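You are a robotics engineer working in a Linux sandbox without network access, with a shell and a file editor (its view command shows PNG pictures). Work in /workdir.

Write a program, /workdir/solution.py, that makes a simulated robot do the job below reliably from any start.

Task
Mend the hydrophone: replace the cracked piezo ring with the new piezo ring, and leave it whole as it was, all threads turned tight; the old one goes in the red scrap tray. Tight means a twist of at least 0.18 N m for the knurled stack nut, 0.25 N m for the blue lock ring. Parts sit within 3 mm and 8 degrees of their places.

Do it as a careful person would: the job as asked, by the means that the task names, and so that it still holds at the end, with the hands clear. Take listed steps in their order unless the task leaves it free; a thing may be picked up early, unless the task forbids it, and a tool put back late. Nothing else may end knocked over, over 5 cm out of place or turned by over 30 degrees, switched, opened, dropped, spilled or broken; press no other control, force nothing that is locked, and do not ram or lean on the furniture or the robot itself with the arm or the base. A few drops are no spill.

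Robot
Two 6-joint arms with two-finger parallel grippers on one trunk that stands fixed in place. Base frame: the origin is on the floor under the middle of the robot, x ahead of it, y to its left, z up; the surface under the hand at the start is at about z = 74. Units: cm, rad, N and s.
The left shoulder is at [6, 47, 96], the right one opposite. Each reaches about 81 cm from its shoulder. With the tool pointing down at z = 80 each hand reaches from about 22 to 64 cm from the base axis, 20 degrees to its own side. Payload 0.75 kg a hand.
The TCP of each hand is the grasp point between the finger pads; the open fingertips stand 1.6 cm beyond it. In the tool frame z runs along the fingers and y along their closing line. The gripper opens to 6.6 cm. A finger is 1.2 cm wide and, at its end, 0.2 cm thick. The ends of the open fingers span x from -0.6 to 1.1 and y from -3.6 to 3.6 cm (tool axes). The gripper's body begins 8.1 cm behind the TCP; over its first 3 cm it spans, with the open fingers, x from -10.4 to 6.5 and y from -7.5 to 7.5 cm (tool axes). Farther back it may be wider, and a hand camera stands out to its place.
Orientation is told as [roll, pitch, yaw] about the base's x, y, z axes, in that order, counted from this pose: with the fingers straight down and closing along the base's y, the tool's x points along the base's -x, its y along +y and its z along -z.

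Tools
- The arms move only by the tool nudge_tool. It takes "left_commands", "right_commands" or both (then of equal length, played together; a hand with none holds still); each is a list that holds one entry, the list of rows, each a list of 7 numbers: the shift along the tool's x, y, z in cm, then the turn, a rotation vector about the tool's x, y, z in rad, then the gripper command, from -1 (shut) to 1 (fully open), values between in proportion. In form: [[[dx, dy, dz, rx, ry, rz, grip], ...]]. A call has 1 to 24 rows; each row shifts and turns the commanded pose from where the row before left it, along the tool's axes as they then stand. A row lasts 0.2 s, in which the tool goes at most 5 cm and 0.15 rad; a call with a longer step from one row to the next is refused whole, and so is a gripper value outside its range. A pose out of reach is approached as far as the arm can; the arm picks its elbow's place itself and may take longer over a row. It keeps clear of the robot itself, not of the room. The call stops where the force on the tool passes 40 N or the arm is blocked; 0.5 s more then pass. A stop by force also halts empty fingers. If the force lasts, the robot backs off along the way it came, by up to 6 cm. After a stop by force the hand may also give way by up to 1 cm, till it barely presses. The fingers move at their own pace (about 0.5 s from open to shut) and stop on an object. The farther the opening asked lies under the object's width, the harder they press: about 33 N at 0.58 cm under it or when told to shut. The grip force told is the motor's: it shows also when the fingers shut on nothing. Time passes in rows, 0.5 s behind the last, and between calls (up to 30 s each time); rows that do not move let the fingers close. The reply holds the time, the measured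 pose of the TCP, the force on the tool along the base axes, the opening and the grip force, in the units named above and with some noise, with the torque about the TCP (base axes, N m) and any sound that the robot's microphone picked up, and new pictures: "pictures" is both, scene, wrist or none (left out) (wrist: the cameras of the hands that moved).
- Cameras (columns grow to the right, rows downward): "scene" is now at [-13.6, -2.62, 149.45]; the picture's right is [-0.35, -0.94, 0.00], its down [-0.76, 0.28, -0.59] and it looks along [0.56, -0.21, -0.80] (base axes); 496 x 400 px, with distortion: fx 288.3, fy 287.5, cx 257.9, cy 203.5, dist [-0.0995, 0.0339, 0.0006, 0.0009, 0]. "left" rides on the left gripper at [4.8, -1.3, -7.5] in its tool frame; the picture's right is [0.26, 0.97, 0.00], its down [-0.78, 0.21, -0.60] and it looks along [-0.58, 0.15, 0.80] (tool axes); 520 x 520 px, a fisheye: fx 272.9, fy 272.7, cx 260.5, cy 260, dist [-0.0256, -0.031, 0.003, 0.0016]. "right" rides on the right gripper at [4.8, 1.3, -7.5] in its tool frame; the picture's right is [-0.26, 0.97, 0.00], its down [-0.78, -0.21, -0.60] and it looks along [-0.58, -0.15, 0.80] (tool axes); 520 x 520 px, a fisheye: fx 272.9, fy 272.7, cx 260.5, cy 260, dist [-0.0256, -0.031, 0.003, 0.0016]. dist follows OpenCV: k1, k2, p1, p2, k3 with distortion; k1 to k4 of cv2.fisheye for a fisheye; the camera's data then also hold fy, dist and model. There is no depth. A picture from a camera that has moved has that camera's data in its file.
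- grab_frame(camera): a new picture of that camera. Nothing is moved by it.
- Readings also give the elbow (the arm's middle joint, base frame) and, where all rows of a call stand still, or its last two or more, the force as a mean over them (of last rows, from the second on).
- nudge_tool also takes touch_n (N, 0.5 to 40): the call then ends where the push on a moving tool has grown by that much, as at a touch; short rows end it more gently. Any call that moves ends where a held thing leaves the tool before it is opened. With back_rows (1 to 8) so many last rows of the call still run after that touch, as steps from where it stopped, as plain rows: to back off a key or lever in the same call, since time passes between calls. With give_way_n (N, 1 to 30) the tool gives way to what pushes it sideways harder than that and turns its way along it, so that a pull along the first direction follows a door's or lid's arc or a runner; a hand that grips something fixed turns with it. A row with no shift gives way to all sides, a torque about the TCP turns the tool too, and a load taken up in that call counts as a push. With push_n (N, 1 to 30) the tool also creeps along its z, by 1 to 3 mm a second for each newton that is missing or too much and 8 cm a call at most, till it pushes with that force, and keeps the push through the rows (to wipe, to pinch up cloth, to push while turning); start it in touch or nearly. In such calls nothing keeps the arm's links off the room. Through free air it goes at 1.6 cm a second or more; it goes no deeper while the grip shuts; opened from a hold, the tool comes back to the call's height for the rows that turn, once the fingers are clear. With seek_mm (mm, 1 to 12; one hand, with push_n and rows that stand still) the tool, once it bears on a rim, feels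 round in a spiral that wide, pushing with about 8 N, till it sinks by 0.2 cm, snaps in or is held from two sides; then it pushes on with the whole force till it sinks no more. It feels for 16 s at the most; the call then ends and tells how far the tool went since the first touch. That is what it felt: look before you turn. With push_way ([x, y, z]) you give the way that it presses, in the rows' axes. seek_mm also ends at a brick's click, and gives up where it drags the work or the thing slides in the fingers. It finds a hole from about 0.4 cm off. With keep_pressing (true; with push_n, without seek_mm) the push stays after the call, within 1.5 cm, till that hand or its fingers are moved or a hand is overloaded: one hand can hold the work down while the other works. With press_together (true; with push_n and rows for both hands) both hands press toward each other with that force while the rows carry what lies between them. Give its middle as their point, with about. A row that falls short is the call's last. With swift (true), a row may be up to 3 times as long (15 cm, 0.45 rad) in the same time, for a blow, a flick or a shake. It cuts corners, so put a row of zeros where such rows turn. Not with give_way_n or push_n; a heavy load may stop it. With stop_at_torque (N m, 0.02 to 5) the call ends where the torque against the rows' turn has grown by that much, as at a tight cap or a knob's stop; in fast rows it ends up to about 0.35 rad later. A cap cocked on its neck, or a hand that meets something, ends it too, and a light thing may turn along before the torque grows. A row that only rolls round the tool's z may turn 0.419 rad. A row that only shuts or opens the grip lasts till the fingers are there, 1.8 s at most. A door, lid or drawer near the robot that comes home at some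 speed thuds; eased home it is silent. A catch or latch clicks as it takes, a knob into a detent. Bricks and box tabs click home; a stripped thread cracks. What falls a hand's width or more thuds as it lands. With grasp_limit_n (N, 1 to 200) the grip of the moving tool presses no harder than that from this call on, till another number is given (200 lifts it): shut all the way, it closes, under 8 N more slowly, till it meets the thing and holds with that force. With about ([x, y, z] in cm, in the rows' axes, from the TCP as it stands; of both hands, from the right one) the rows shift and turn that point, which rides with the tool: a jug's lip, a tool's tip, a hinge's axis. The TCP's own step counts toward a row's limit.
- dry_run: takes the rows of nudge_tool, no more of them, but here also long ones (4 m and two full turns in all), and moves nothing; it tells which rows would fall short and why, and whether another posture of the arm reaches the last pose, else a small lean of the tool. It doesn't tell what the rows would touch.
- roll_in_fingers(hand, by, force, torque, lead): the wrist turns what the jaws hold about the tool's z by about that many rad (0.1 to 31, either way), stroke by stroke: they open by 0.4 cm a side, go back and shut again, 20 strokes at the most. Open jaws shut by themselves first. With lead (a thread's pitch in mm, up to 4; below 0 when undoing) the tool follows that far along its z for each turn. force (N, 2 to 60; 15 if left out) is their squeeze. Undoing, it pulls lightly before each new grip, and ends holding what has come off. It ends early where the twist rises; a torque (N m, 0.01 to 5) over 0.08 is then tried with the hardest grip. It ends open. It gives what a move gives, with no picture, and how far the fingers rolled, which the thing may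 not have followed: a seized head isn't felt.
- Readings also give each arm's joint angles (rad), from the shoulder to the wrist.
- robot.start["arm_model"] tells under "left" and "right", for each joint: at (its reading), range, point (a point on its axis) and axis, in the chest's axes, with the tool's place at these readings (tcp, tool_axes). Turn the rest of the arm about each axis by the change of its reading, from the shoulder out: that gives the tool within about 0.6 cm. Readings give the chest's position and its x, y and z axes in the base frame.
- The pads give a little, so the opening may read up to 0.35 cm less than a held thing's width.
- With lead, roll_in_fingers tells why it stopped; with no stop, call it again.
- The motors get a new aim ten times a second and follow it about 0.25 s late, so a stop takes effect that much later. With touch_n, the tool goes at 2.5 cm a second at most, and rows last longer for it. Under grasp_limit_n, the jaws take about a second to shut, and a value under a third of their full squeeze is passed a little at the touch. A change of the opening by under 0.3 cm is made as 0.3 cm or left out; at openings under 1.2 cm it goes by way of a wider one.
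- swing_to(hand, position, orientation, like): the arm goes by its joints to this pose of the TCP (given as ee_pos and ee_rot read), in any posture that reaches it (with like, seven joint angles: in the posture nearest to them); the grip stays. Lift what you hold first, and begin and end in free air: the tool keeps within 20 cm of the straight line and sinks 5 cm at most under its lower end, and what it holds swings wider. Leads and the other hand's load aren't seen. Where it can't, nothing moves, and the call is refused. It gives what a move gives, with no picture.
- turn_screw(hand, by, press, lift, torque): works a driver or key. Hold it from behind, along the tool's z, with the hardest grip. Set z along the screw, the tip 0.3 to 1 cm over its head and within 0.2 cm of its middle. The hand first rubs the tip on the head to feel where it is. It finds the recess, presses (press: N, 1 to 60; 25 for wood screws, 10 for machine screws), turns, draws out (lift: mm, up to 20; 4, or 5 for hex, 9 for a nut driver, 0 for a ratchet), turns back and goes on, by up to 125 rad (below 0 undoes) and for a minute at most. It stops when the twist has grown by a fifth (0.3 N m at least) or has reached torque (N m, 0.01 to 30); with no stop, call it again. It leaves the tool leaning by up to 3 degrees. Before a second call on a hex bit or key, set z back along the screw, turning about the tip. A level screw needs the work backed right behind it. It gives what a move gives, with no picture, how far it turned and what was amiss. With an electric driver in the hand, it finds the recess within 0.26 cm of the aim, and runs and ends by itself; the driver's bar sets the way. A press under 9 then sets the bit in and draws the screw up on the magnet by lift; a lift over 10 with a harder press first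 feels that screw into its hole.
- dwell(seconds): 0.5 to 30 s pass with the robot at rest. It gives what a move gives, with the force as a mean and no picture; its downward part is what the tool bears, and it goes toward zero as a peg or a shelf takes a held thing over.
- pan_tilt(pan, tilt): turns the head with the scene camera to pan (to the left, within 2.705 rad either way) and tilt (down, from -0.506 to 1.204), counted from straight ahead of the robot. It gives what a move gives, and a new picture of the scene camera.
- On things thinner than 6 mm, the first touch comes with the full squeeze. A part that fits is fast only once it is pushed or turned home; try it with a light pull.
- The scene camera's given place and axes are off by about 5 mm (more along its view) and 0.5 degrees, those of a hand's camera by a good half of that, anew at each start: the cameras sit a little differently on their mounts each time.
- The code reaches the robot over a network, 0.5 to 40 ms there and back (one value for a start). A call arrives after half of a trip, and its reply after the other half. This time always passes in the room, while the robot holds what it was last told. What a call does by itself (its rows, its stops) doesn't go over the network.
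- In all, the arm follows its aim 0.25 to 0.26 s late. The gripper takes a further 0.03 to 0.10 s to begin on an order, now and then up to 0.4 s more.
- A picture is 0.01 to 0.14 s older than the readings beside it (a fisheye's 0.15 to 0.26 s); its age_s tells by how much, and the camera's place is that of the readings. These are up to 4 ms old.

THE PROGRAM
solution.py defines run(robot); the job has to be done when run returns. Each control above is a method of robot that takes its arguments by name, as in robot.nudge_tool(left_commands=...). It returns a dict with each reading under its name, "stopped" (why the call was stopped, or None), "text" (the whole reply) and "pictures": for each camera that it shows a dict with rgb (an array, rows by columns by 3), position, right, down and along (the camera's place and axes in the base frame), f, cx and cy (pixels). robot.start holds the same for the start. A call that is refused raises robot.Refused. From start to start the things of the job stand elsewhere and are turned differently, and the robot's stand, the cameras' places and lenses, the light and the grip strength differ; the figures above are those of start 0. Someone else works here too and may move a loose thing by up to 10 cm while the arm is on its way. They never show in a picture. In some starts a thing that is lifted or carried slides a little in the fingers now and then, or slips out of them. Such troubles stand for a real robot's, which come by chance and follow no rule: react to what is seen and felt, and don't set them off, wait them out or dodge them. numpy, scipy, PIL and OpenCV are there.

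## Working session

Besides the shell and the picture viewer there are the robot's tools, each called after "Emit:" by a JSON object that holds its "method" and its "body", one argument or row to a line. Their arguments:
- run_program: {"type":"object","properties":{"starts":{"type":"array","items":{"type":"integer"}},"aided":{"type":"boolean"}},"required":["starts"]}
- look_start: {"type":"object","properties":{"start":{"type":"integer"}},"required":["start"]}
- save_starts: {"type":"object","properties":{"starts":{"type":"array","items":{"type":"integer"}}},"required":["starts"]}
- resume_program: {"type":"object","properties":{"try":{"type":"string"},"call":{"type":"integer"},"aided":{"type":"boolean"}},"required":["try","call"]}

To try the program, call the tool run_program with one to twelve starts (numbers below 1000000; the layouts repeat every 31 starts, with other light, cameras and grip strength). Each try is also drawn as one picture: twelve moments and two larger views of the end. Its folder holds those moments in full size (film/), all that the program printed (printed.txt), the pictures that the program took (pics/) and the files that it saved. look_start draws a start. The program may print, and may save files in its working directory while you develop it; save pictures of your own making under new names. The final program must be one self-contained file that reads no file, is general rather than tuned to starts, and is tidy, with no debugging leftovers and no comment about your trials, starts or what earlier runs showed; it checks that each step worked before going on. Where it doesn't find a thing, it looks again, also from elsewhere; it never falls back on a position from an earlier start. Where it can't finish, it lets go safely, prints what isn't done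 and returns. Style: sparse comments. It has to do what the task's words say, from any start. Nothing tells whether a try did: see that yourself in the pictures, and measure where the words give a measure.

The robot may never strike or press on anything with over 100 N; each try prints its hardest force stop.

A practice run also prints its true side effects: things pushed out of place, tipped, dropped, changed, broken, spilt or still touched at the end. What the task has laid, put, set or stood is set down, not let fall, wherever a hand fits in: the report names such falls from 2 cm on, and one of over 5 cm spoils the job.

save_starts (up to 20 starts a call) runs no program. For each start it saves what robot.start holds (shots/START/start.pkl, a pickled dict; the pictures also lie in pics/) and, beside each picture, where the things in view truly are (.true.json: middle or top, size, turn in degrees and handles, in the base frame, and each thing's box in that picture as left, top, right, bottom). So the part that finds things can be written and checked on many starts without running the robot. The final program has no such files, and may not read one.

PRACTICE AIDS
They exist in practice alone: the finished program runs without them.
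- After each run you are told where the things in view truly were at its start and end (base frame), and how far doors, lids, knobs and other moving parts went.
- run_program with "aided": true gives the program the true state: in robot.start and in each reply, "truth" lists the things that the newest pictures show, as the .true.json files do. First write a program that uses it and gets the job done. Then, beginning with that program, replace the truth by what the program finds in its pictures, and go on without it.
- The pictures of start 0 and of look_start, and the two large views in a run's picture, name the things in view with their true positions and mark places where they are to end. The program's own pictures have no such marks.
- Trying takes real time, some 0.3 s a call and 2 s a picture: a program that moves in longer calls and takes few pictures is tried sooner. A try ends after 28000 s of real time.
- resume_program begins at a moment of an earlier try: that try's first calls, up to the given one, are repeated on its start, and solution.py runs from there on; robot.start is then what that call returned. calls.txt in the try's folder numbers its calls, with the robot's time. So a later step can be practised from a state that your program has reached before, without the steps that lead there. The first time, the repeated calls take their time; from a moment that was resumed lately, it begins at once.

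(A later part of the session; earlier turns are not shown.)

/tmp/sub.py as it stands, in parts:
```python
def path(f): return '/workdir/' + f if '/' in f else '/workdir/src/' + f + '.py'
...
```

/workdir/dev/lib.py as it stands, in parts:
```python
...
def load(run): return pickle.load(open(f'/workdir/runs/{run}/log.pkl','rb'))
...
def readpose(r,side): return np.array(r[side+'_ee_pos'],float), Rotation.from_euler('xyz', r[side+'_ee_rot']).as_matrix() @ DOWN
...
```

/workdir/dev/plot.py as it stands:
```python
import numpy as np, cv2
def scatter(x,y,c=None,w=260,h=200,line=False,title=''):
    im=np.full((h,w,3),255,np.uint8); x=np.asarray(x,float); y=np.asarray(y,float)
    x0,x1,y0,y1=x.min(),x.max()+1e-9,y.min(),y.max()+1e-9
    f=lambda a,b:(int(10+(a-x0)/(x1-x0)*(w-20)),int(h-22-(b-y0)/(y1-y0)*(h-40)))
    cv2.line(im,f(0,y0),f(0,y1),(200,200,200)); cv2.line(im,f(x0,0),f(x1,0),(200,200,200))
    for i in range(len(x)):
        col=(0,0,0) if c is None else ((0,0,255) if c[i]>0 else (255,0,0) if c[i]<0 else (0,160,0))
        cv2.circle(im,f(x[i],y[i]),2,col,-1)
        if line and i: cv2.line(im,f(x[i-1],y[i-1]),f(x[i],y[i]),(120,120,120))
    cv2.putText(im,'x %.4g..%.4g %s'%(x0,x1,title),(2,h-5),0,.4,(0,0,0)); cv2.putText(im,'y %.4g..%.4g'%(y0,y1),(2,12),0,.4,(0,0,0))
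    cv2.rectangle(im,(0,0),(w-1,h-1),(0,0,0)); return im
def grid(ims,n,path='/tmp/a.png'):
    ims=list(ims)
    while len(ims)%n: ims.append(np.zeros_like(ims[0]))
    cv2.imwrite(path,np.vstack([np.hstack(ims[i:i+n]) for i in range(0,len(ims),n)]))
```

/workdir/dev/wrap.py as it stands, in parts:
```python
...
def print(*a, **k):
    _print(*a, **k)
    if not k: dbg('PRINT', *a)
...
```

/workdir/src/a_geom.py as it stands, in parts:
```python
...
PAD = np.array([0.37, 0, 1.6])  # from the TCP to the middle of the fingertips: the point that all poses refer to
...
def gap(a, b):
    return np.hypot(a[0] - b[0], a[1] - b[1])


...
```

```bash
cd /workdir; for s in 1 8 35 37 36 38; do echo "#### $s"; grep -h "^==\|PRINT\|!!\|WIGGLE\|FAILED\|plan" runs/041_start$s/dbg.txt | grep -v "torque grew\|lined\|laid\|shift\|click\|None pop" | sed 's/ real [0-9]* calls [0-9]*//; s/ body \[/ [/' | grep -v "^== o[nf]*[0-9] " | cut -c1-210; done
```

```text
#### 1
   plan right [45. -9. 74.] -19 1.5 via [44.89 -8.03 74.  ] spots [ 49.75 -18.5 ] [ 48.5 -26. ] [ 42.25 -18.5 ] [ 42.25 -26.  ] [ 38.5  -22.25] [ 37.25 -28.5 ] [ 33.5  -19.75] [ 32.25 -26.  ]
== setup done #103 t=192 [44.2, -8.6, 79.5] y68 t0
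== name done #159 t=324 [44.0, -8.8, 79.5] y66 t0
     WIGGLE #263 off [-0.24 -0.16 -0.33] F [3.9, 5.0, -3.4] piezo r [44.4, -9.3, 85.2] y121 t2  y66 t1
     WIGGLE #325 off [-0.03  0.05 -0.1 ] F [4.1, 2.8, 2.0] nut [44.6, -9.1, 85.2] y-173 t1  y66 t1
   !! #329 stopped in row 16 (right hand): the held thing left the tool None
PRINT Trying again: the right hand lost its load at [42.2 -9.2 88.7].
PRINT on_top stack nut True
     WIGGLE #373 off [-0.19 -0.12 -0.16] F [10.2, 8.9, -1.0] nut [44.2, -9.4, 85.1] y150 t0  y65 t0
   !! #436 None snap
== unhold done #533 t=1069 [43.4, -9.2, 79.5] y64 t0
   !! #543 stopped in row 5 (right hand): the held thing left the tool None
PRINT Trying again: the right hand lost its load at [ 33.4 -20.   88.6].
PRINT seek lower piezo ring [ 27.17 -19.18  74.  ] [0. 0. 1.] 1.0 [([38.3, -22.3, 74.7], 0, -90.0), ([38.1, -51.1, 74.4], 0, -90.0), ([27.1, -19.3, 74.7], 180, -60.0)]
   !! #563 stopped in row 5 (right hand): the held thing left the tool None
PRINT Trying again: the right hand lost its load at [ 27.6 -19.1  86.4].
PRINT seek lower piezo ring [ 27.05 -21.05  74.  ] [0. 0. 1.] 1.0 [([38.3, -22.3, 74.7], 0, -90.0), ([31.1, -51.1, 74.4], 0, -90.0), ([26.9, -21.1, 74.7], 180, -31.0)]
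PRINT seek lower piezo ring [ 30.64 -13.06  74.  ] [0. 0. 1.] 1.0 [([38.3, -22.3, 74.7], 0, -90.0), ([31.1, -51.1, 74.4], 0, -90.0), ([30.5, -13.1, 74.7], 180, -32.0)]
== scrap done #603 t=1191 [43.4, -9.2, 79.5] y64 t0
== back done #625 t=1230 [45.5, -7.2, 79.5] y-86 t0
== home done #631 t=1236 [45.5, -7.2, 79.5] y-86 t0
#### 8
   plan right [45. -9. 74.] -19 2.0 via [ 47.36 -12.23  74.  ] spots [ 48.5 -18.5] [ 48.5 -28.5] [ 41.   -19.75] [ 43.5  -32.25] [ 39.75 -26.  ] [ 34.75 -19.75] [ 37.25 -32.25] [ 33.5 -26. ]
   !! #90 stopped in row 1 (right hand): the force on the tool passed its limit at 52 N (the readings are from after the stop) None
PRINT Trying again: the right hand was stopped at [ 33.8 -27.7  74.4]: stopped in row 1 (right hand): the force on the tool passed its limit at 52 N (the readings are from after the stop); the commanded pose is
   plan right [45. -9. 74.] -19 2.0 via [45.12 -9.26 74.  ] spots [ 29.75 -19.75] [ 41.  -18.5] [ 48.5 -18.5] [ 41.   -24.75] [ 47.25 -24.75] [ 43.5  -29.75] [ 37.25 -32.25] [ 48.5  -32.25]
== setup done #147 t=253 [44.3, -9.2, 79.5] y68 t0
== name done #206 t=378 [44.4, -9.3, 79.5] y67 t0
     WIGGLE #314 off [-0.3  -0.24 -0.38] F [1.7, 2.2, -3.1] piezo r [44.8, -9.9, 85.2] y-85 t2  y67 t2
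     WIGGLE #317 off [-0.22 -0.16 -0.25] F [0.4, 1.4, -3.7] piezo r [44.6, -10.0, 84.2] y-85 t2  y67 t2
     WIGGLE #344 off [-0.28 -0.2  -0.62] F [0.4, 1.3, -5.2] electrode [44.6, -10.0, 84.7] y67 t2  y67 t1
     WIGGLE #347 off [-0.23 -0.19 -0.56] F [2.4, 3.2, -3.2] electrode [44.4, -10.2, 83.4] y67 t2  y67 t3
     WIGGLE #387 off [ 0.   -0.29  0.07] F [3.3, 3.2, -2.6] insulator [44.8, -10.2, 85.7] y67 t1  y67 t0
     WIGGLE #396 off [-0.22 -0.16 -0.17] F [2.6, 4.0, -3.7] insulator [44.6, -10.0, 85.3] y67 t2  y67 t1
     WIGGLE #405 off [-0.33 -0.15 -0.68] F [6.1, 7.6, -1.9] insulator [44.5, -10.1, 84.8] y67 t2  y67 t1
     WIGGLE #423 off [-0.12  0.02 -0.2 ] F [8.3, 6.9, 2.4] nut [44.7, -9.8, 85.1] y-174 t0  y67 t0
   !! #480 None snap
== unhold done #581 t=1101 [43.9, -9.7, 79.5] y65 t0
== scrap done #600 t=1139 [43.9, -9.7, 79.5] y65 t0
== back done #621 t=1176 [49.2, -15.1, 79.5] y-158 t0
== home done #626 t=1182 [49.2, -15.1, 79.5] y-158 t0
#### 35
   plan right [33. -2. 74.] -97 2.0 via [35.36  3.36 74.  ] spots [ 31.   -12.25] [ 31.   -19.75] [ 32.25 -26.  ] [ 37.25 -19.75] [ 42.25 -17.25] [ 38.5 -26. ] [ 43.5 -23.5] [ 48.5  -17.25]
PRINT Trying again: the hydrophone does not stand as planned.
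   plan right [31. -3. 74.] -99 2.0 via [32.26 -2.01 74.  ] spots [ 31.  -13.5] [ 31. -21.] [ 37.25 -21.  ] [ 33.5  -27.25] [ 42.25 -18.5 ] [ 39.75 -26.  ] [ 48.5  -17.25] [ 46.  -23.5]
== setup done #133 t=241 [32.1, -2.0, 79.5] y-10 t0
PRINT KNOCKED [ 30.82 -20.51  74.  ] 34
PRINT seek black cap [ 34.96 -17.74  74.  ] [0. 0. 1.] 1.0 [([35.3, -17.9, 77.5], 0, -22.0)]
PRINT REGAINED [ 34.96 -17.74  74.  ] [([35.3, -17.9, 77.5], 0, -22.0)]
PRINT KNOCKED [ 34.96 -17.74  74.  ] -127
PRINT seek black cap [ 33.03 -21.55  74.  ] [0. 0. 1.] 1.0 [([33.4, -21.7, 77.5], 0, -11.0)]
PRINT REGAINED [ 33.03 -21.55  74.  ] [([33.4, -21.7, 77.5], 0, -11.0)]
PRINT KNOCKED [ 33.03 -21.55  74.  ] 38
PRINT seek black cap [ 37.26 -18.87  74.  ] [0. 0. 1.] 1.0 [([37.7, -19.0, 77.5], 0, -8.0)]
PRINT REGAINED [ 37.26 -18.87  74.  ] [([37.7, -19.0, 77.5], 0, -8.0)]
== off5x done #224 t=429 [32.2, -2.0, 79.5] y-10 t0
== name done #240 t=456 [32.1, -2.1, 79.5] y-6 t0
PRINT seek stack nut [ 30.31 -28.26  74.  ] [0. 0. 1.] 1.0 [([30.7, -28.4, 74.4], 0, -17.0)]
     WIGGLE #436 off [-0.12 -0.07 -0.09] F [5.7, 8.7, 1.5] nut [32.0, -2.8, 85.1] y148 t0  y-5 t0
   !! #521 None snap
== unhold done #632 t=1165 [31.5, -2.0, 79.5] y-17 t0
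== scrap done #651 t=1196 [31.5, -2.0, 79.5] y-17 t0
== back done #673 t=1233 [38.7, 8.5, 79.5] y-109 t0
== home done #679 t=1241 [38.7, 8.5, 79.5] y-109 t0
#### 37
   plan right [35. -1. 74.] -95 2.0 via [35.84  7.67 74.  ] spots [ 48.5  -12.25] [ 47.25 -19.75] [41.  -8.5] [ 41.   -19.75] [ 38.5 -13.5] [ 36.   -22.25] [ 33.5 -11. ] [ 32.25 -17.25]
== setup done #103 t=190 [35.3, -0.7, 79.5] y-7 t0
PRINT KNOCKED [ 47.1  -19.41  74.  ] 174
PRINT seek black cap [ 42.32 -18.97  74.  ] [0. 0. 1.] 1.0 [([42.2, -19.2, 77.5], 0, -39.0)]
PRINT REGAINED [ 42.32 -18.97  74.  ] [([42.2, -19.2, 77.5], 0, -39.0)]
PRINT KNOCKED [ 42.32 -18.97  74.  ] -168
PRINT seek black cap [ 37.67 -20.31  74.  ] [0. 0. 1.] 1.0 [([37.6, -20.6, 77.5], 0, -37.0)]
PRINT REGAINED [ 37.67 -20.31  74.  ] [([37.6, -20.6, 77.5], 0, -37.0)]
PRINT KNOCKED [ 37.67 -20.31  74.  ] 64
PRINT seek black cap [ 39.94 -15.91  74.  ] [0. 0. 1.] 1.0 [([39.8, -16.2, 77.5], 0, -34.0)]
PRINT REGAINED [ 39.94 -15.91  74.  ] [([39.8, -16.2, 77.5], 0, -34.0)]
== off5x done #194 t=374 [35.2, -0.7, 79.5] y-7 t0
== name done #207 t=397 [35.2, -0.8, 79.5] y-3 t0
PRINT seek upper piezo ring [ 32.25 -19.22  74.  ] [0. 0. 1.] 1.0 [([32.1, -19.6, 74.7], 0, -147.0), ([31.1, -46.1, 74.4], 0, -90.0), ([31.4, -11.0, 74.7], 0, 54.0)]
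     WIGGLE #384 off [-0.06 -0.08 -0.14] F [7.3, 9.1, 0.5] nut [35.1, -1.6, 85.1] y129 t0  y-3 t0
   !! #444 None snap
     WIGGLE #467 off [-0.18 -0.27 -0.73] F [5.8, 11.7, -2.6] cage [34.8, -1.7, 88.1] y40 t1  y-4 t0
== unhold done #559 t=1058 [34.9, -0.8, 79.5] y-7 t0
== scrap done #584 t=1099 [34.9, -0.8, 79.5] y-7 t0
== back done #611 t=1148 [36.2, 17.1, 79.5] y-27 t0
== home done #617 t=1154 [36.2, 17.1, 79.5] y-27 t0
#### 36
   plan right [40. -5. 74.] -93 2.0 via [42.47 -3.55 74.  ] spots [ 48.5  -12.25] [ 48.5  -22.25] [ 43.5 -26. ] [ 41.   -17.25] [ 38.5 -23.5] [ 36.   -14.75] [ 33.5  -19.75] [ 33.5 -26. ]
== setup done #101 t=190 [40.3, -5.0, 79.5] y-3 t0
== name done #153 t=300 [40.4, -4.9, 79.5] y-2 t0
PRINT RIM stack nut [ 43.88 -25.93  74.  ]
PRINT seek stack nut [ 42.94 -38.44  75.27] [-0.3  -0.95  0.  ] 0.6 [([43.9, -26.2, 75.2], 90, 89.0)]
PRINT lay_flat True [ 43.35 -39.18  75.27]
PRINT seek stack nut [ 35.93 -37.62  74.  ] [0. 0. 1.] 1.0 [([43.9, -26.2, 75.2], 90, 89.0)]
PRINT REGAINED [ 35.93 -37.62  74.  ] [([43.9, -26.2, 75.2], 90, 89.0)]
== off4x done #227 t=458 [40.4, -5.0, 79.5] y-2 t0
PRINT RIM green insulator [ 41.25 -17.09  74.  ]
PRINT seek green insulator [ 40.9  -17.19  75.23] [0.99 0.17 0.  ] 0.71 [([41.3, -17.4, 75.3], 90, 100.0)]
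PRINT lay_flat True [ 41.44 -17.09  75.4 ]
PRINT seek green insulator [ 49.04 -36.59  75.37] [ 0.08 -1.    0.  ] 0.52 [([39.2, -17.7, 75.3], 90, 101.0)]
PRINT lay_flat True [ 49.08 -37.09  75.4 ]
PRINT seek green insulator [ 50.93 -37.35  74.  ] [0. 0. 1.] 1.0 [([39.2, -17.7, 75.3], 90, 101.0)]
PRINT REGAINED [ 50.93 -37.35  74.  ] [([39.2, -17.7, 75.3], 90, 101.0)]
== off3x done #296 t=591 [40.2, -5.0, 79.5] y2 t0
PRINT RIM upper piezo ring [ 39.37 -21.39  74.  ]
PRINT seek upper piezo ring [ 40.15 -16.98  74.  ] [0. 0. 1.] 1.0 [([41.0, -23.4, 74.7], 0, 73.0), ([36.1, -46.0, 74.4], 0, -90.0)]
PRINT REGAINED [ 40.15 -16.98  74.  ] [([41.0, -23.4, 74.7], 0, 73.0), ([36.1, -46.0, 74.4], 0, -90.0)]
== off2x done #341 t=674 [40.2, -5.0, 79.5] y4 t0
PRINT RIM brass electrode [ 34.29 -14.45  74.  ]
   GRIP FAILED #393 r [40.34 -5.63 81.27] yaw 98 F [1.3, 0.6, 0.2] T [0.1, -0.07, 0.01] w 0.54
PRINT on_top brass electrode False
PRINT seek brass electrode [ 50.41 -37.21  74.  ] [0. 0. 1.] 1.0 [([34.1, -14.7, 75.3], 90, -11.0)]
PRINT REGAINED [ 50.41 -37.21  74.  ] [([34.1, -14.7, 75.3], 90, -11.0)]
== off1x done #401 t=780 [40.2, -5.1, 79.5] y7 t0
   GRIP FAILED #457 r [ 51.11 -37.56  75.33] yaw -41 F [-1.0, -1.5, 0.3] T [0.08, -0.08, 0.09] w 3.13
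   GRIP FAILED #467 r [ 50.81 -36.78  74.89] yaw 72 F [-0.5, 0.1, 0.8] T [-0.04, -0.16, 0.1] w 3.24
   GRIP FAILED #475 r [ 50.65 -37.39  75.04] yaw -77 F [-2.6, 0.6, 0.9] T [-0.03, -0.04, 0.0] w 3.56
   GRIP FAILED #481 r [ 50.84 -37.22  74.91] yaw 64 F [-2.2, -0.6, -0.3] T [-0.03, 0.0, 0.02] w 3.13
   GRIP FAILED #487 r [ 50.63 -38.05  75.  ] yaw -77 F [2.1, 0.0, 0.9] T [-0.08, 0.17, 0.01] w 3.24
   GRIP FAILED #494 r [ 50.55 -37.03  75.02] yaw 64 F [0.4, 1.0, 0.3] T [-0.04, 0.01, -0.02] w 3.13
   GRIP FAILED #501 r [ 50.51 -37.84  75.25] yaw -48 F [-1.6, 0.3, 0.8] T [-0.04, 0.01, 0.05] w 3.13
   GRIP FAILED #512 r [ 50.54 -37.11  74.93] yaw 64 F [0.6, 0.5, 0.7] T [-0.02, -0.03, -0.06] w 3.2
PRINT Trying again: the brass electrode could not be moved.
   GRIP FAILED #528 r [ 50.94 -37.91  75.61] yaw -34 F [-0.2, -0.8, -0.3] T [0.06, -0.02, 0.02] w 3.24
   GRIP FAILED #534 r [ 50.56 -36.98  74.94] yaw 72 F [1.8, 0.7, 1.9] T [-0.09, 0.16, 0.01] w 3.17
   GRIP FAILED #540 r [ 50.96 -37.79  75.45] yaw -34 F [0.4, 0.3, -0.1] T [-0.02, 0.09, 0.03] w 3.13
   GRIP FAILED #547 r [ 50.72 -37.27  74.75] yaw 72 F [0.4, -0.5, -0.1] T [-0.02, -0.03, -0.03] w 3.2
   GRIP FAILED #553 r [ 50.93 -38.24  75.18] yaw -48 F [1.4, 0.8, 0.4] T [-0.07, 0.1, -0.11] w 3.2
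   GRIP FAILED #561 r [ 50.73 -37.35  74.92] yaw 72 F [1.3, 0.2, 0.1] T [-0.05, 0.11, 0.04] w 3.2
   GRIP FAILED #567 r [ 50.93 -37.74  74.93] yaw 65 F [-0.2, -1.0, -1.1] T [-0.12, 0.05, -0.05] w 3.17
   GRIP FAILED #575 r [ 50.87 -38.07  74.9 ] yaw 71 F [0.6, -0.8, 0.9] T [-0.05, -0.03, -0.03] w 3.13
PRINT Trying again: the brass electrode could not be moved.
   GRIP FAILED #586 r [ 51.   -38.01  75.02] yaw 87 F [3.3, 1.6, 2.2] T [-0.1, 0.18, -0.02] w 3.17
   GRIP FAILED #593 r [ 51.07 -38.25  74.78] yaw 87 F [-0.2, 0.0, -0.6] T [0.11, -0.08, 0.05] w 3.17
   GRIP FAILED #600 r [ 51.1  -38.45  74.91] yaw 101 F [-1.7, -0.6, -0.3] T [-0.06, 0.02, 0.02] w 3.49
   GRIP FAILED #606 r [ 51.26 -38.13  74.9 ] yaw 101 F [-0.4, 0.0, 1.3] T [-0.14, 0.16, -0.08] w 3.24
   GRIP FAILED #612 r [ 51.44 -38.44  74.92] yaw 109 F [2.8, 1.8, 1.4] T [-0.17, 0.13, -0.06] w 3.17
   GRIP FAILED #618 r [ 51.65 -38.6   74.95] yaw 108 F [1.1, 1.7, 0.4] T [-0.07, 0.0, 0.01] w 3.17
   GRIP FAILED #624 r [ 51.87 -38.67  74.88] yaw 108 F [0.5, 0.5, 0.0] T [-0.1, 0.06, 0.02] w 3.13
   GRIP FAILED #630 r [ 52.02 -39.07  75.12] yaw -57 F [-0.5, -0.1, -0.2] T [-0.08, 0.1, 0.03] w 3.17
PRINT Trying again: the brass electrode could not be moved.
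   GRIP FAILED #641 r [ 52.03 -38.9   75.21] yaw -58 F [0.1, -0.9, 0.8] T [-0.04, 0.17, 0.02] w 3.13
   GRIP FAILED #647 r [ 51.96 -38.69  75.1 ] yaw -57 F [0.1, 0.7, 0.4] T [-0.04, 0.08, 0.0] w 3.17
   GRIP FAILED #654 r [ 52.08 -38.65  75.18] yaw -57 F [1.8, 1.7, -0.9] T [-0.04, 0.06, -0.03] w 3.13
   GRIP FAILED #660 r [ 52.02 -38.76  75.49] yaw -57 F [-1.2, -1.8, 0.2] T [-0.05, -0.07, 0.05] w 3.13
   GRIP FAILED #666 r [ 51.96 -38.76  75.16] yaw -57 F [-0.9, -0.4, 0.7] T [0.0, -0.09, 0.0] w 3.13
   GRIP FAILED #672 r [ 51.95 -38.8   75.23] yaw -58 F [-0.7, -0.4, 0.0] T [-0.04, 0.08, 0.0] w 3.13
   GRIP FAILED #678 r [ 51.91 -38.8   75.31] yaw -58 F [-2.2, -1.0, 0.9] T [-0.02, 0.01, 0.09] w 3.13
   GRIP FAILED #684 r [ 51.92 -38.8   75.19] yaw -57 F [-0.7, 0.5, -0.2] T [0.07, -0.01, 0.07] w 3.13
PRINT Trying again: the brass electrode could not be moved.
   GRIP FAILED #696 r [ 51.86 -39.05  75.13] yaw -58 F [1.2, -0.2, -0.2] T [0.15, -0.03, 0.02] w 3.13
   GRIP FAILED #703 r [ 51.79 -39.05  75.19] yaw -57 F [-1.3, 0.2, 0.3] T [-0.09, 0.02, -0.02] w 3.13
   GRIP FAILED #728 r [ 36.9  -14.04  74.98] yaw 122 F [1.5, 1.6, 0.6] T [0.01, 0.08, 0.02] w 3.13
   GRIP FAILED #734 r [ 37.18 -13.94  74.98] yaw 115 F [2.0, 1.5, 2.0] T [-0.15, 0.14, 0.03] w 3.13
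   GRIP FAILED #740 r [ 37.49 -13.81  74.93] yaw 115 F [0.2, -0.3, 1.2] T [-0.06, 0.06, -0.03] w 3.13
   GRIP FAILED #746 r [ 37.75 -13.83  74.98] yaw 114 F [1.9, 2.0, 0.6] T [-0.12, 0.08, 0.03] w 3.13
   GRIP FAILED #752 r [ 37.81 -13.67  74.82] yaw 114 F [-0.8, -1.6, 0.5] T [0.11, -0.08, 0.03] w 3.13
PRINT Trying again: the brass electrode could not be picked up.
   GRIP FAILED #775 r [ 37.97 -14.13  75.19] yaw -59 F [-3.0, -2.9, -0.7] T [0.06, -0.07, -0.08] w 3.13
   GRIP FAILED #781 r [ 38.   -14.13  75.12] yaw -52 F [-0.2, 1.0, -0.4] T [-0.05, 0.03, 0.0] w 3.13
   GRIP FAILED #787 r [ 37.69 -13.47  75.01] yaw 121 F [1.8, 1.7, 1.3] T [-0.22, 0.17, -0.05] w 3.13
   GRIP FAILED #793 r [ 38.01 -14.09  75.1 ] yaw -66 F [-1.3, -1.3, -0.2] T [0.07, -0.09, -0.01] w 3.13
   GRIP FAILED #799 r [ 38.01 -14.04  75.01] yaw -52 F [-2.7, -1.8, 0.7] T [0.08, -0.06, 0.0] w 3.13
PRINT .fetch(part)
#### 38
   plan right [36. -6. 74.] -96 2.0 via [37.33  2.16 74.  ] spots [ 43.5  -12.25] [ 47.25 -18.5 ] [ 37.25 -17.25] [ 47.25 -24.75] [ 41.  -23.5] [ 44.75 -29.75] [ 36. -26.] [ 38.5 -31. ]
== setup done #91 t=169 [36.6, -4.7, 79.5] y-7 t0
== name done #143 t=296 [36.6, -4.9, 79.5] y-6 t0
    if R is None or T is None or not j.pick(arm, part, R): dbg('PRINT no rim test'); return
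PRINT ^^^^^^^^^^^^
```

```bash
cd /workdir; grep -n "" runs/041_start8/dbg.txt | sed -n '/#7[4-9]/,/#9[3-9]/p' | cut -c1-200 | head -50; cat > /tmp/q.py <<'EOF'
import sys; sys.path.insert(0,'/workdir/dev')
from lib import *
L=load(sys.argv[1]); side=sys.argv[4] if len(sys.argv)>4 else 'right'
for i in range(int(sys.argv[2]),int(sys.argv[3])):
    n,k,r=L[i]
    if side+'_ee_pos' not in r: continue
    p,R=readpose(r,side); c=[x for x in k if 'commands' in x]
    print(i,c and (c[0][0],len(k[c[0]][0])),(p+R@PAD).round(2),'z',R[:,2].round(2),'F',r[side+'_wrist_force'],'w',r[side+'_grip_width'],str(r['stopped'])[:40] if r['stopped'] else '',[(t['name'][-8:],t['centre'],t['tilt']) for t in r.get('truth',[]) if 'centre' in t and gap(t['centre'],p)<4])
EOF
python /tmp/q.py 041_start8 78 95
```

```text
64:     fit #75 h12.6 [ 44.72 -10.64  74.31] tilt [0.1 1.5] s 0.74
65:   joints left [44.73 -9.9  74.  ] [0.2 0.3 0.7 0.6 0.5] [-1.83 -0.39  0.07  4.95  1.45 -0.78]
66:     fit #67 h12.6 [44.71 -9.88 74.05] tilt [ 0. -0.] s 0.70
67:     fit #69 h12.6 [44.65 -9.89 74.04] tilt [0.3 0. ] s 0.75
68:     fit #71 h12.6 [44.7  -9.85 74.1 ] tilt [-0.  -0.1] s 0.72
69:     fit #73 h12.6 [44.7  -9.88 74.01] tilt [-0.1  0.1] s 0.71
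70:     fit #75 h12.6 [44.66 -9.87 74.07] tilt [ 0.2 -0. ] s 0.74
71:   joints left [44.73 -9.9  74.  ] [0.3 0.3 0.7 0.6 0.5] [-1.83 -0.39  0.07  4.95  1.46 -0.81]
72:     fit #78 h1.4 [50.8   0.03 73.92] tilt [-0.5 -0.1] s 0.74
73:     settle #80 True [-0.17  0.24 -0.03] bias [0.13 0.24 0.75]
74:     settle #82 True [-0.01  0.09 -0.03] bias [-0.07  0.16  0.56]
75:   grip #83 r [50.76  0.1  74.41] yaw 32 F [5.3, 5.9, 0.4] T [-0.1, 0.06, 0.0] w 2.66
76:     settle #87 True [0.13 0.15 0.26] bias [-0.17  0.06 -0.05]
77:     shift #88 to [ 33.56 -25.99  74.11] off [ 0.14 -0.03  0.22] F [-0.7, -2.1, 9.1] piezo r [33.4, -26.0, 74.7] y-132 t0  y70 t0
78:   laid new piezo ring [ 33.64 -26.03  74.  ]
79:   !! #90 stopped in row 1 (right hand): the force on the tool passed its limit at 52 N (the readings are from after the stop) None
80:PRINT Trying again: the right hand was stopped at [ 33.8 -27.7  74.4]: stopped in row 1 (right hand): the force on the tool passed its limit at 52 N (the readings are from after the stop); the comm
81:   tray Tray(middle=array([39.74,  8.36, 74.  ]), angle=np.float32(-1.004067)) 
82:   strays [ 33.75 -26.    74.  ]
83:     fit #99 h12.6 [45.39 -9.52 73.98] tilt [-0.4  0.1] s 0.74
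78 ('r', 1) [50.4  -0.01 78.33] z [ 0.32  0.17 -0.93] F [0.7, -0.1, 2.3] w 4.41  [('ezo ring', [50.3, 0.0, 74.7], 0)]
79 ('r', 5) [50.71 -0.33 75.07] z [ 0.31  0.16 -0.94] F [-3.8, -4.3, 0.8] w 4.41  [('ezo ring', [50.3, 0.0, 74.7], 0)]
80 ('r', 4) [50.46  0.27 75.68] z [ 0.31  0.17 -0.93] F [-1.0, -0.5, -1.5] w 4.41  [('ezo ring', [50.3, 0.0, 74.7], 0)]
81 ('r', 5) [50.91  0.15 74.44] z [ 0.32  0.17 -0.93] F [3.9, 5.0, -0.2] w 4.41  [('ezo ring', [50.3, 0.0, 74.7], 0)]
82 ('r', 4) [50.6   0.12 74.14] z [ 0.32  0.17 -0.93] F [5.3, 6.4, -0.8] w 4.41  [('ezo ring', [50.3, 0.0, 74.7], 0)]
83 ('r', 1) [50.51  0.04 74.12] z [ 0.32  0.17 -0.93] F [5.3, 5.9, 0.4] w 2.66  [('ezo ring', [50.2, 0.1, 74.7], 0)]
84 ('r', 13) [ 40.63 -15.08  89.12] z [ 0.37  0.07 -0.93] F [5.2, 6.7, -2.7] w 2.66  [('ezo ring', [40.4, -15.0, 89.6], 1)]
85 ('r', 12) [ 33.42 -25.95  76.46] z [ 0.37  0.04 -0.93] F [0.5, 1.3, 2.6] w 2.66  [('ezo ring', [33.3, -25.9, 76.9], 1)]
86 ('r', 4) [ 33.52 -25.87  76.44] z [ 0.37  0.04 -0.93] F [1.0, 0.7, -0.4] w 2.66  [('ezo ring', [33.4, -25.8, 76.9], 1)]
87 ('r', 4) [ 33.5  -25.87  76.05] z [ 0.37  0.04 -0.93] F [2.3, 2.5, -2.3] w 2.66  [('ezo ring', [33.4, -25.8, 76.5], 1)]
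88 ('r', 5) [ 33.51 -26.03  74.22] z [ 0.38  0.04 -0.92] F [-0.7, -2.1, 9.1] w 2.64  [('ezo ring', [33.4, -26.0, 74.7], 0)]
89 ('r', 1) [ 33.61 -26.71  74.24] z [ 0.38  0.03 -0.93] F [-8.2, -7.0, 18.9] w 4.24  [('ezo ring', [33.4, -26.0, 74.7], 0)]
90 ('r', 17) [ 33.63 -27.74  74.34] z [ 0.38  0.01 -0.93] F [-0.5, 0.9, -2.7] w 5.93 stopped in row 1 (right hand): the force [('ezo ring', [33.4, -26.1, 74.7], 0)]
91 ('l', 1) [ 33.75 -27.69  74.4 ] z [ 0.39  0.01 -0.92] F [0.7, -1.5, 3.1] w 5.22  [('ezo ring', [33.4, -26.5, 74.7], 0)]
92 ('l', 1) [ 33.75 -27.69  74.4 ] z [ 0.39  0.01 -0.92] F [0.1, -0.5, 1.6] w 5.22  [('ezo ring', [33.4, -26.5, 74.7], 0)]
93 ('r', 1) [ 33.79 -27.71  74.42] z [ 0.39  0.01 -0.92] F [0.3, 0.4, 1.2] w 6.59  [('ezo ring', [33.4, -26.5, 74.7], 0)]
94 ('r', 1) [ 33.8  -27.7   74.42] z [ 0.39  0.01 -0.92] F [-0.2, 0.4, -0.1] w 6.59  [('ezo ring', [33.4, -26.5, 74.7], 0)]
```

```bash
cd /workdir; awk '/== setup/{exit} {print}' runs/041_start35/dbg.txt | grep -v "fit #\|joints\|settle" | cut -c1-220 | head -60
```

```text
Mon Dec 28 07:59:09 2026
   tray Tray(middle=array([42.09, -5.34, 74.  ]), angle=np.float32(1.4801364)) 
   strays [51.    2.75 74.  ]
   mount 1.00 left [ 4.64 -1.35 -8.74]
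   tray Tray(middle=array([43.26, -6.01, 74.  ]), angle=np.float32(1.4801368)) tray [42.4, -5.7, 75.2] y-95 t0
   strays [52.  2. 74.]
   plan right [33. -2. 74.] -97 2.0 via [35.36  3.36 74.  ] spots [ 31.   -12.25] [ 31.   -19.75] [ 32.25 -26.  ] [ 37.25 -19.75] [ 42.25 -17.25] [ 38.5 -26. ] [ 43.5 -23.5] [ 48.5  -17.25]
     shift #21 to [37.71  8.71 80.1 ] off [ 0.12 -0.06  0.06] F [0.0, -1.9, 3.2] None -102 t0
   grip #23 l [37.68  8.74 78.74] yaw -56 F [-5.3, 5.3, 1.3] T [-0.2, 0.15, -0.02] w 5.61
   mount 1.00 right [ 4.93  1.56 -9.2 ]
   gland None body [34.6, -1.3, 79.5] y-101 t0
PRINT Trying again: the hydrophone does not stand as planned.
   tray Tray(middle=array([42.16, -7.48, 74.  ]), angle=np.float32(-1.4601392)) 
   strays [51.    2.75 74.  ]
   tray Tray(middle=array([42.19, -7.31, 74.  ]), angle=np.float32(-1.4640609)) tray [42.4, -7.6, 75.2] y-84 t0
   strays [52.  2. 74.]
   plan right [31. -3. 74.] -99 2.0 via [32.26 -2.01 74.  ] spots [ 31.  -13.5] [ 31. -21.] [ 37.25 -21.  ] [ 33.5  -27.25] [ 42.25 -18.5 ] [ 39.75 -26.  ] [ 48.5  -17.25] [ 46.  -23.5]
     shift #74 to [33.51 -1.04 80.1 ] off [-0.34  0.09  0.02] F [1.9, 1.6, 1.1] None -101 t0
   grip #76 r [33.47 -1.07 78.88] yaw 60 F [-2.6, -6.3, 1.7] T [-0.08, -0.27, -0.03] w 5.6
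   gland 350 body [32.6, -3.0, 79.5] y-102 t0
     shift #96 to [31.44 -2.72 80.1 ] off [0.01 0.03 0.16] F [-0.3, -0.9, 2.7] None -102 t0
   grip #99 r [31.25 -2.76 78.67] yaw 15 F [2.0, 4.7, -0.7] T [-0.31, -0.01, -0.06] w 5.59
   gland 80 body [32.1, -1.9, 79.5] y-13 t0
   grip #122 r [50.92  2.47 74.68] yaw 32 F [-7.0, -9.3, 3.2] T [0.11, -0.05, 0.03] w 2.65
     shift #124 to [ 46.2  -23.47  74.39] off [-0.08  0.25  0.24] F [-4.5, -4.7, 5.9] piezo r [46.0, -23.4, 74.7] y-60 t0 y-13 t0
   laid new piezo ring [ 45.92 -23.24  74.  ]
   gland 80 body [32.1, -1.9, 79.5] y-13 t0
   grip #132 l [32.46  0.42 75.72] yaw 79 F [-1.7, 3.0, 2.6] T [-0.07, 0.13, -0.22] w 1.15
```

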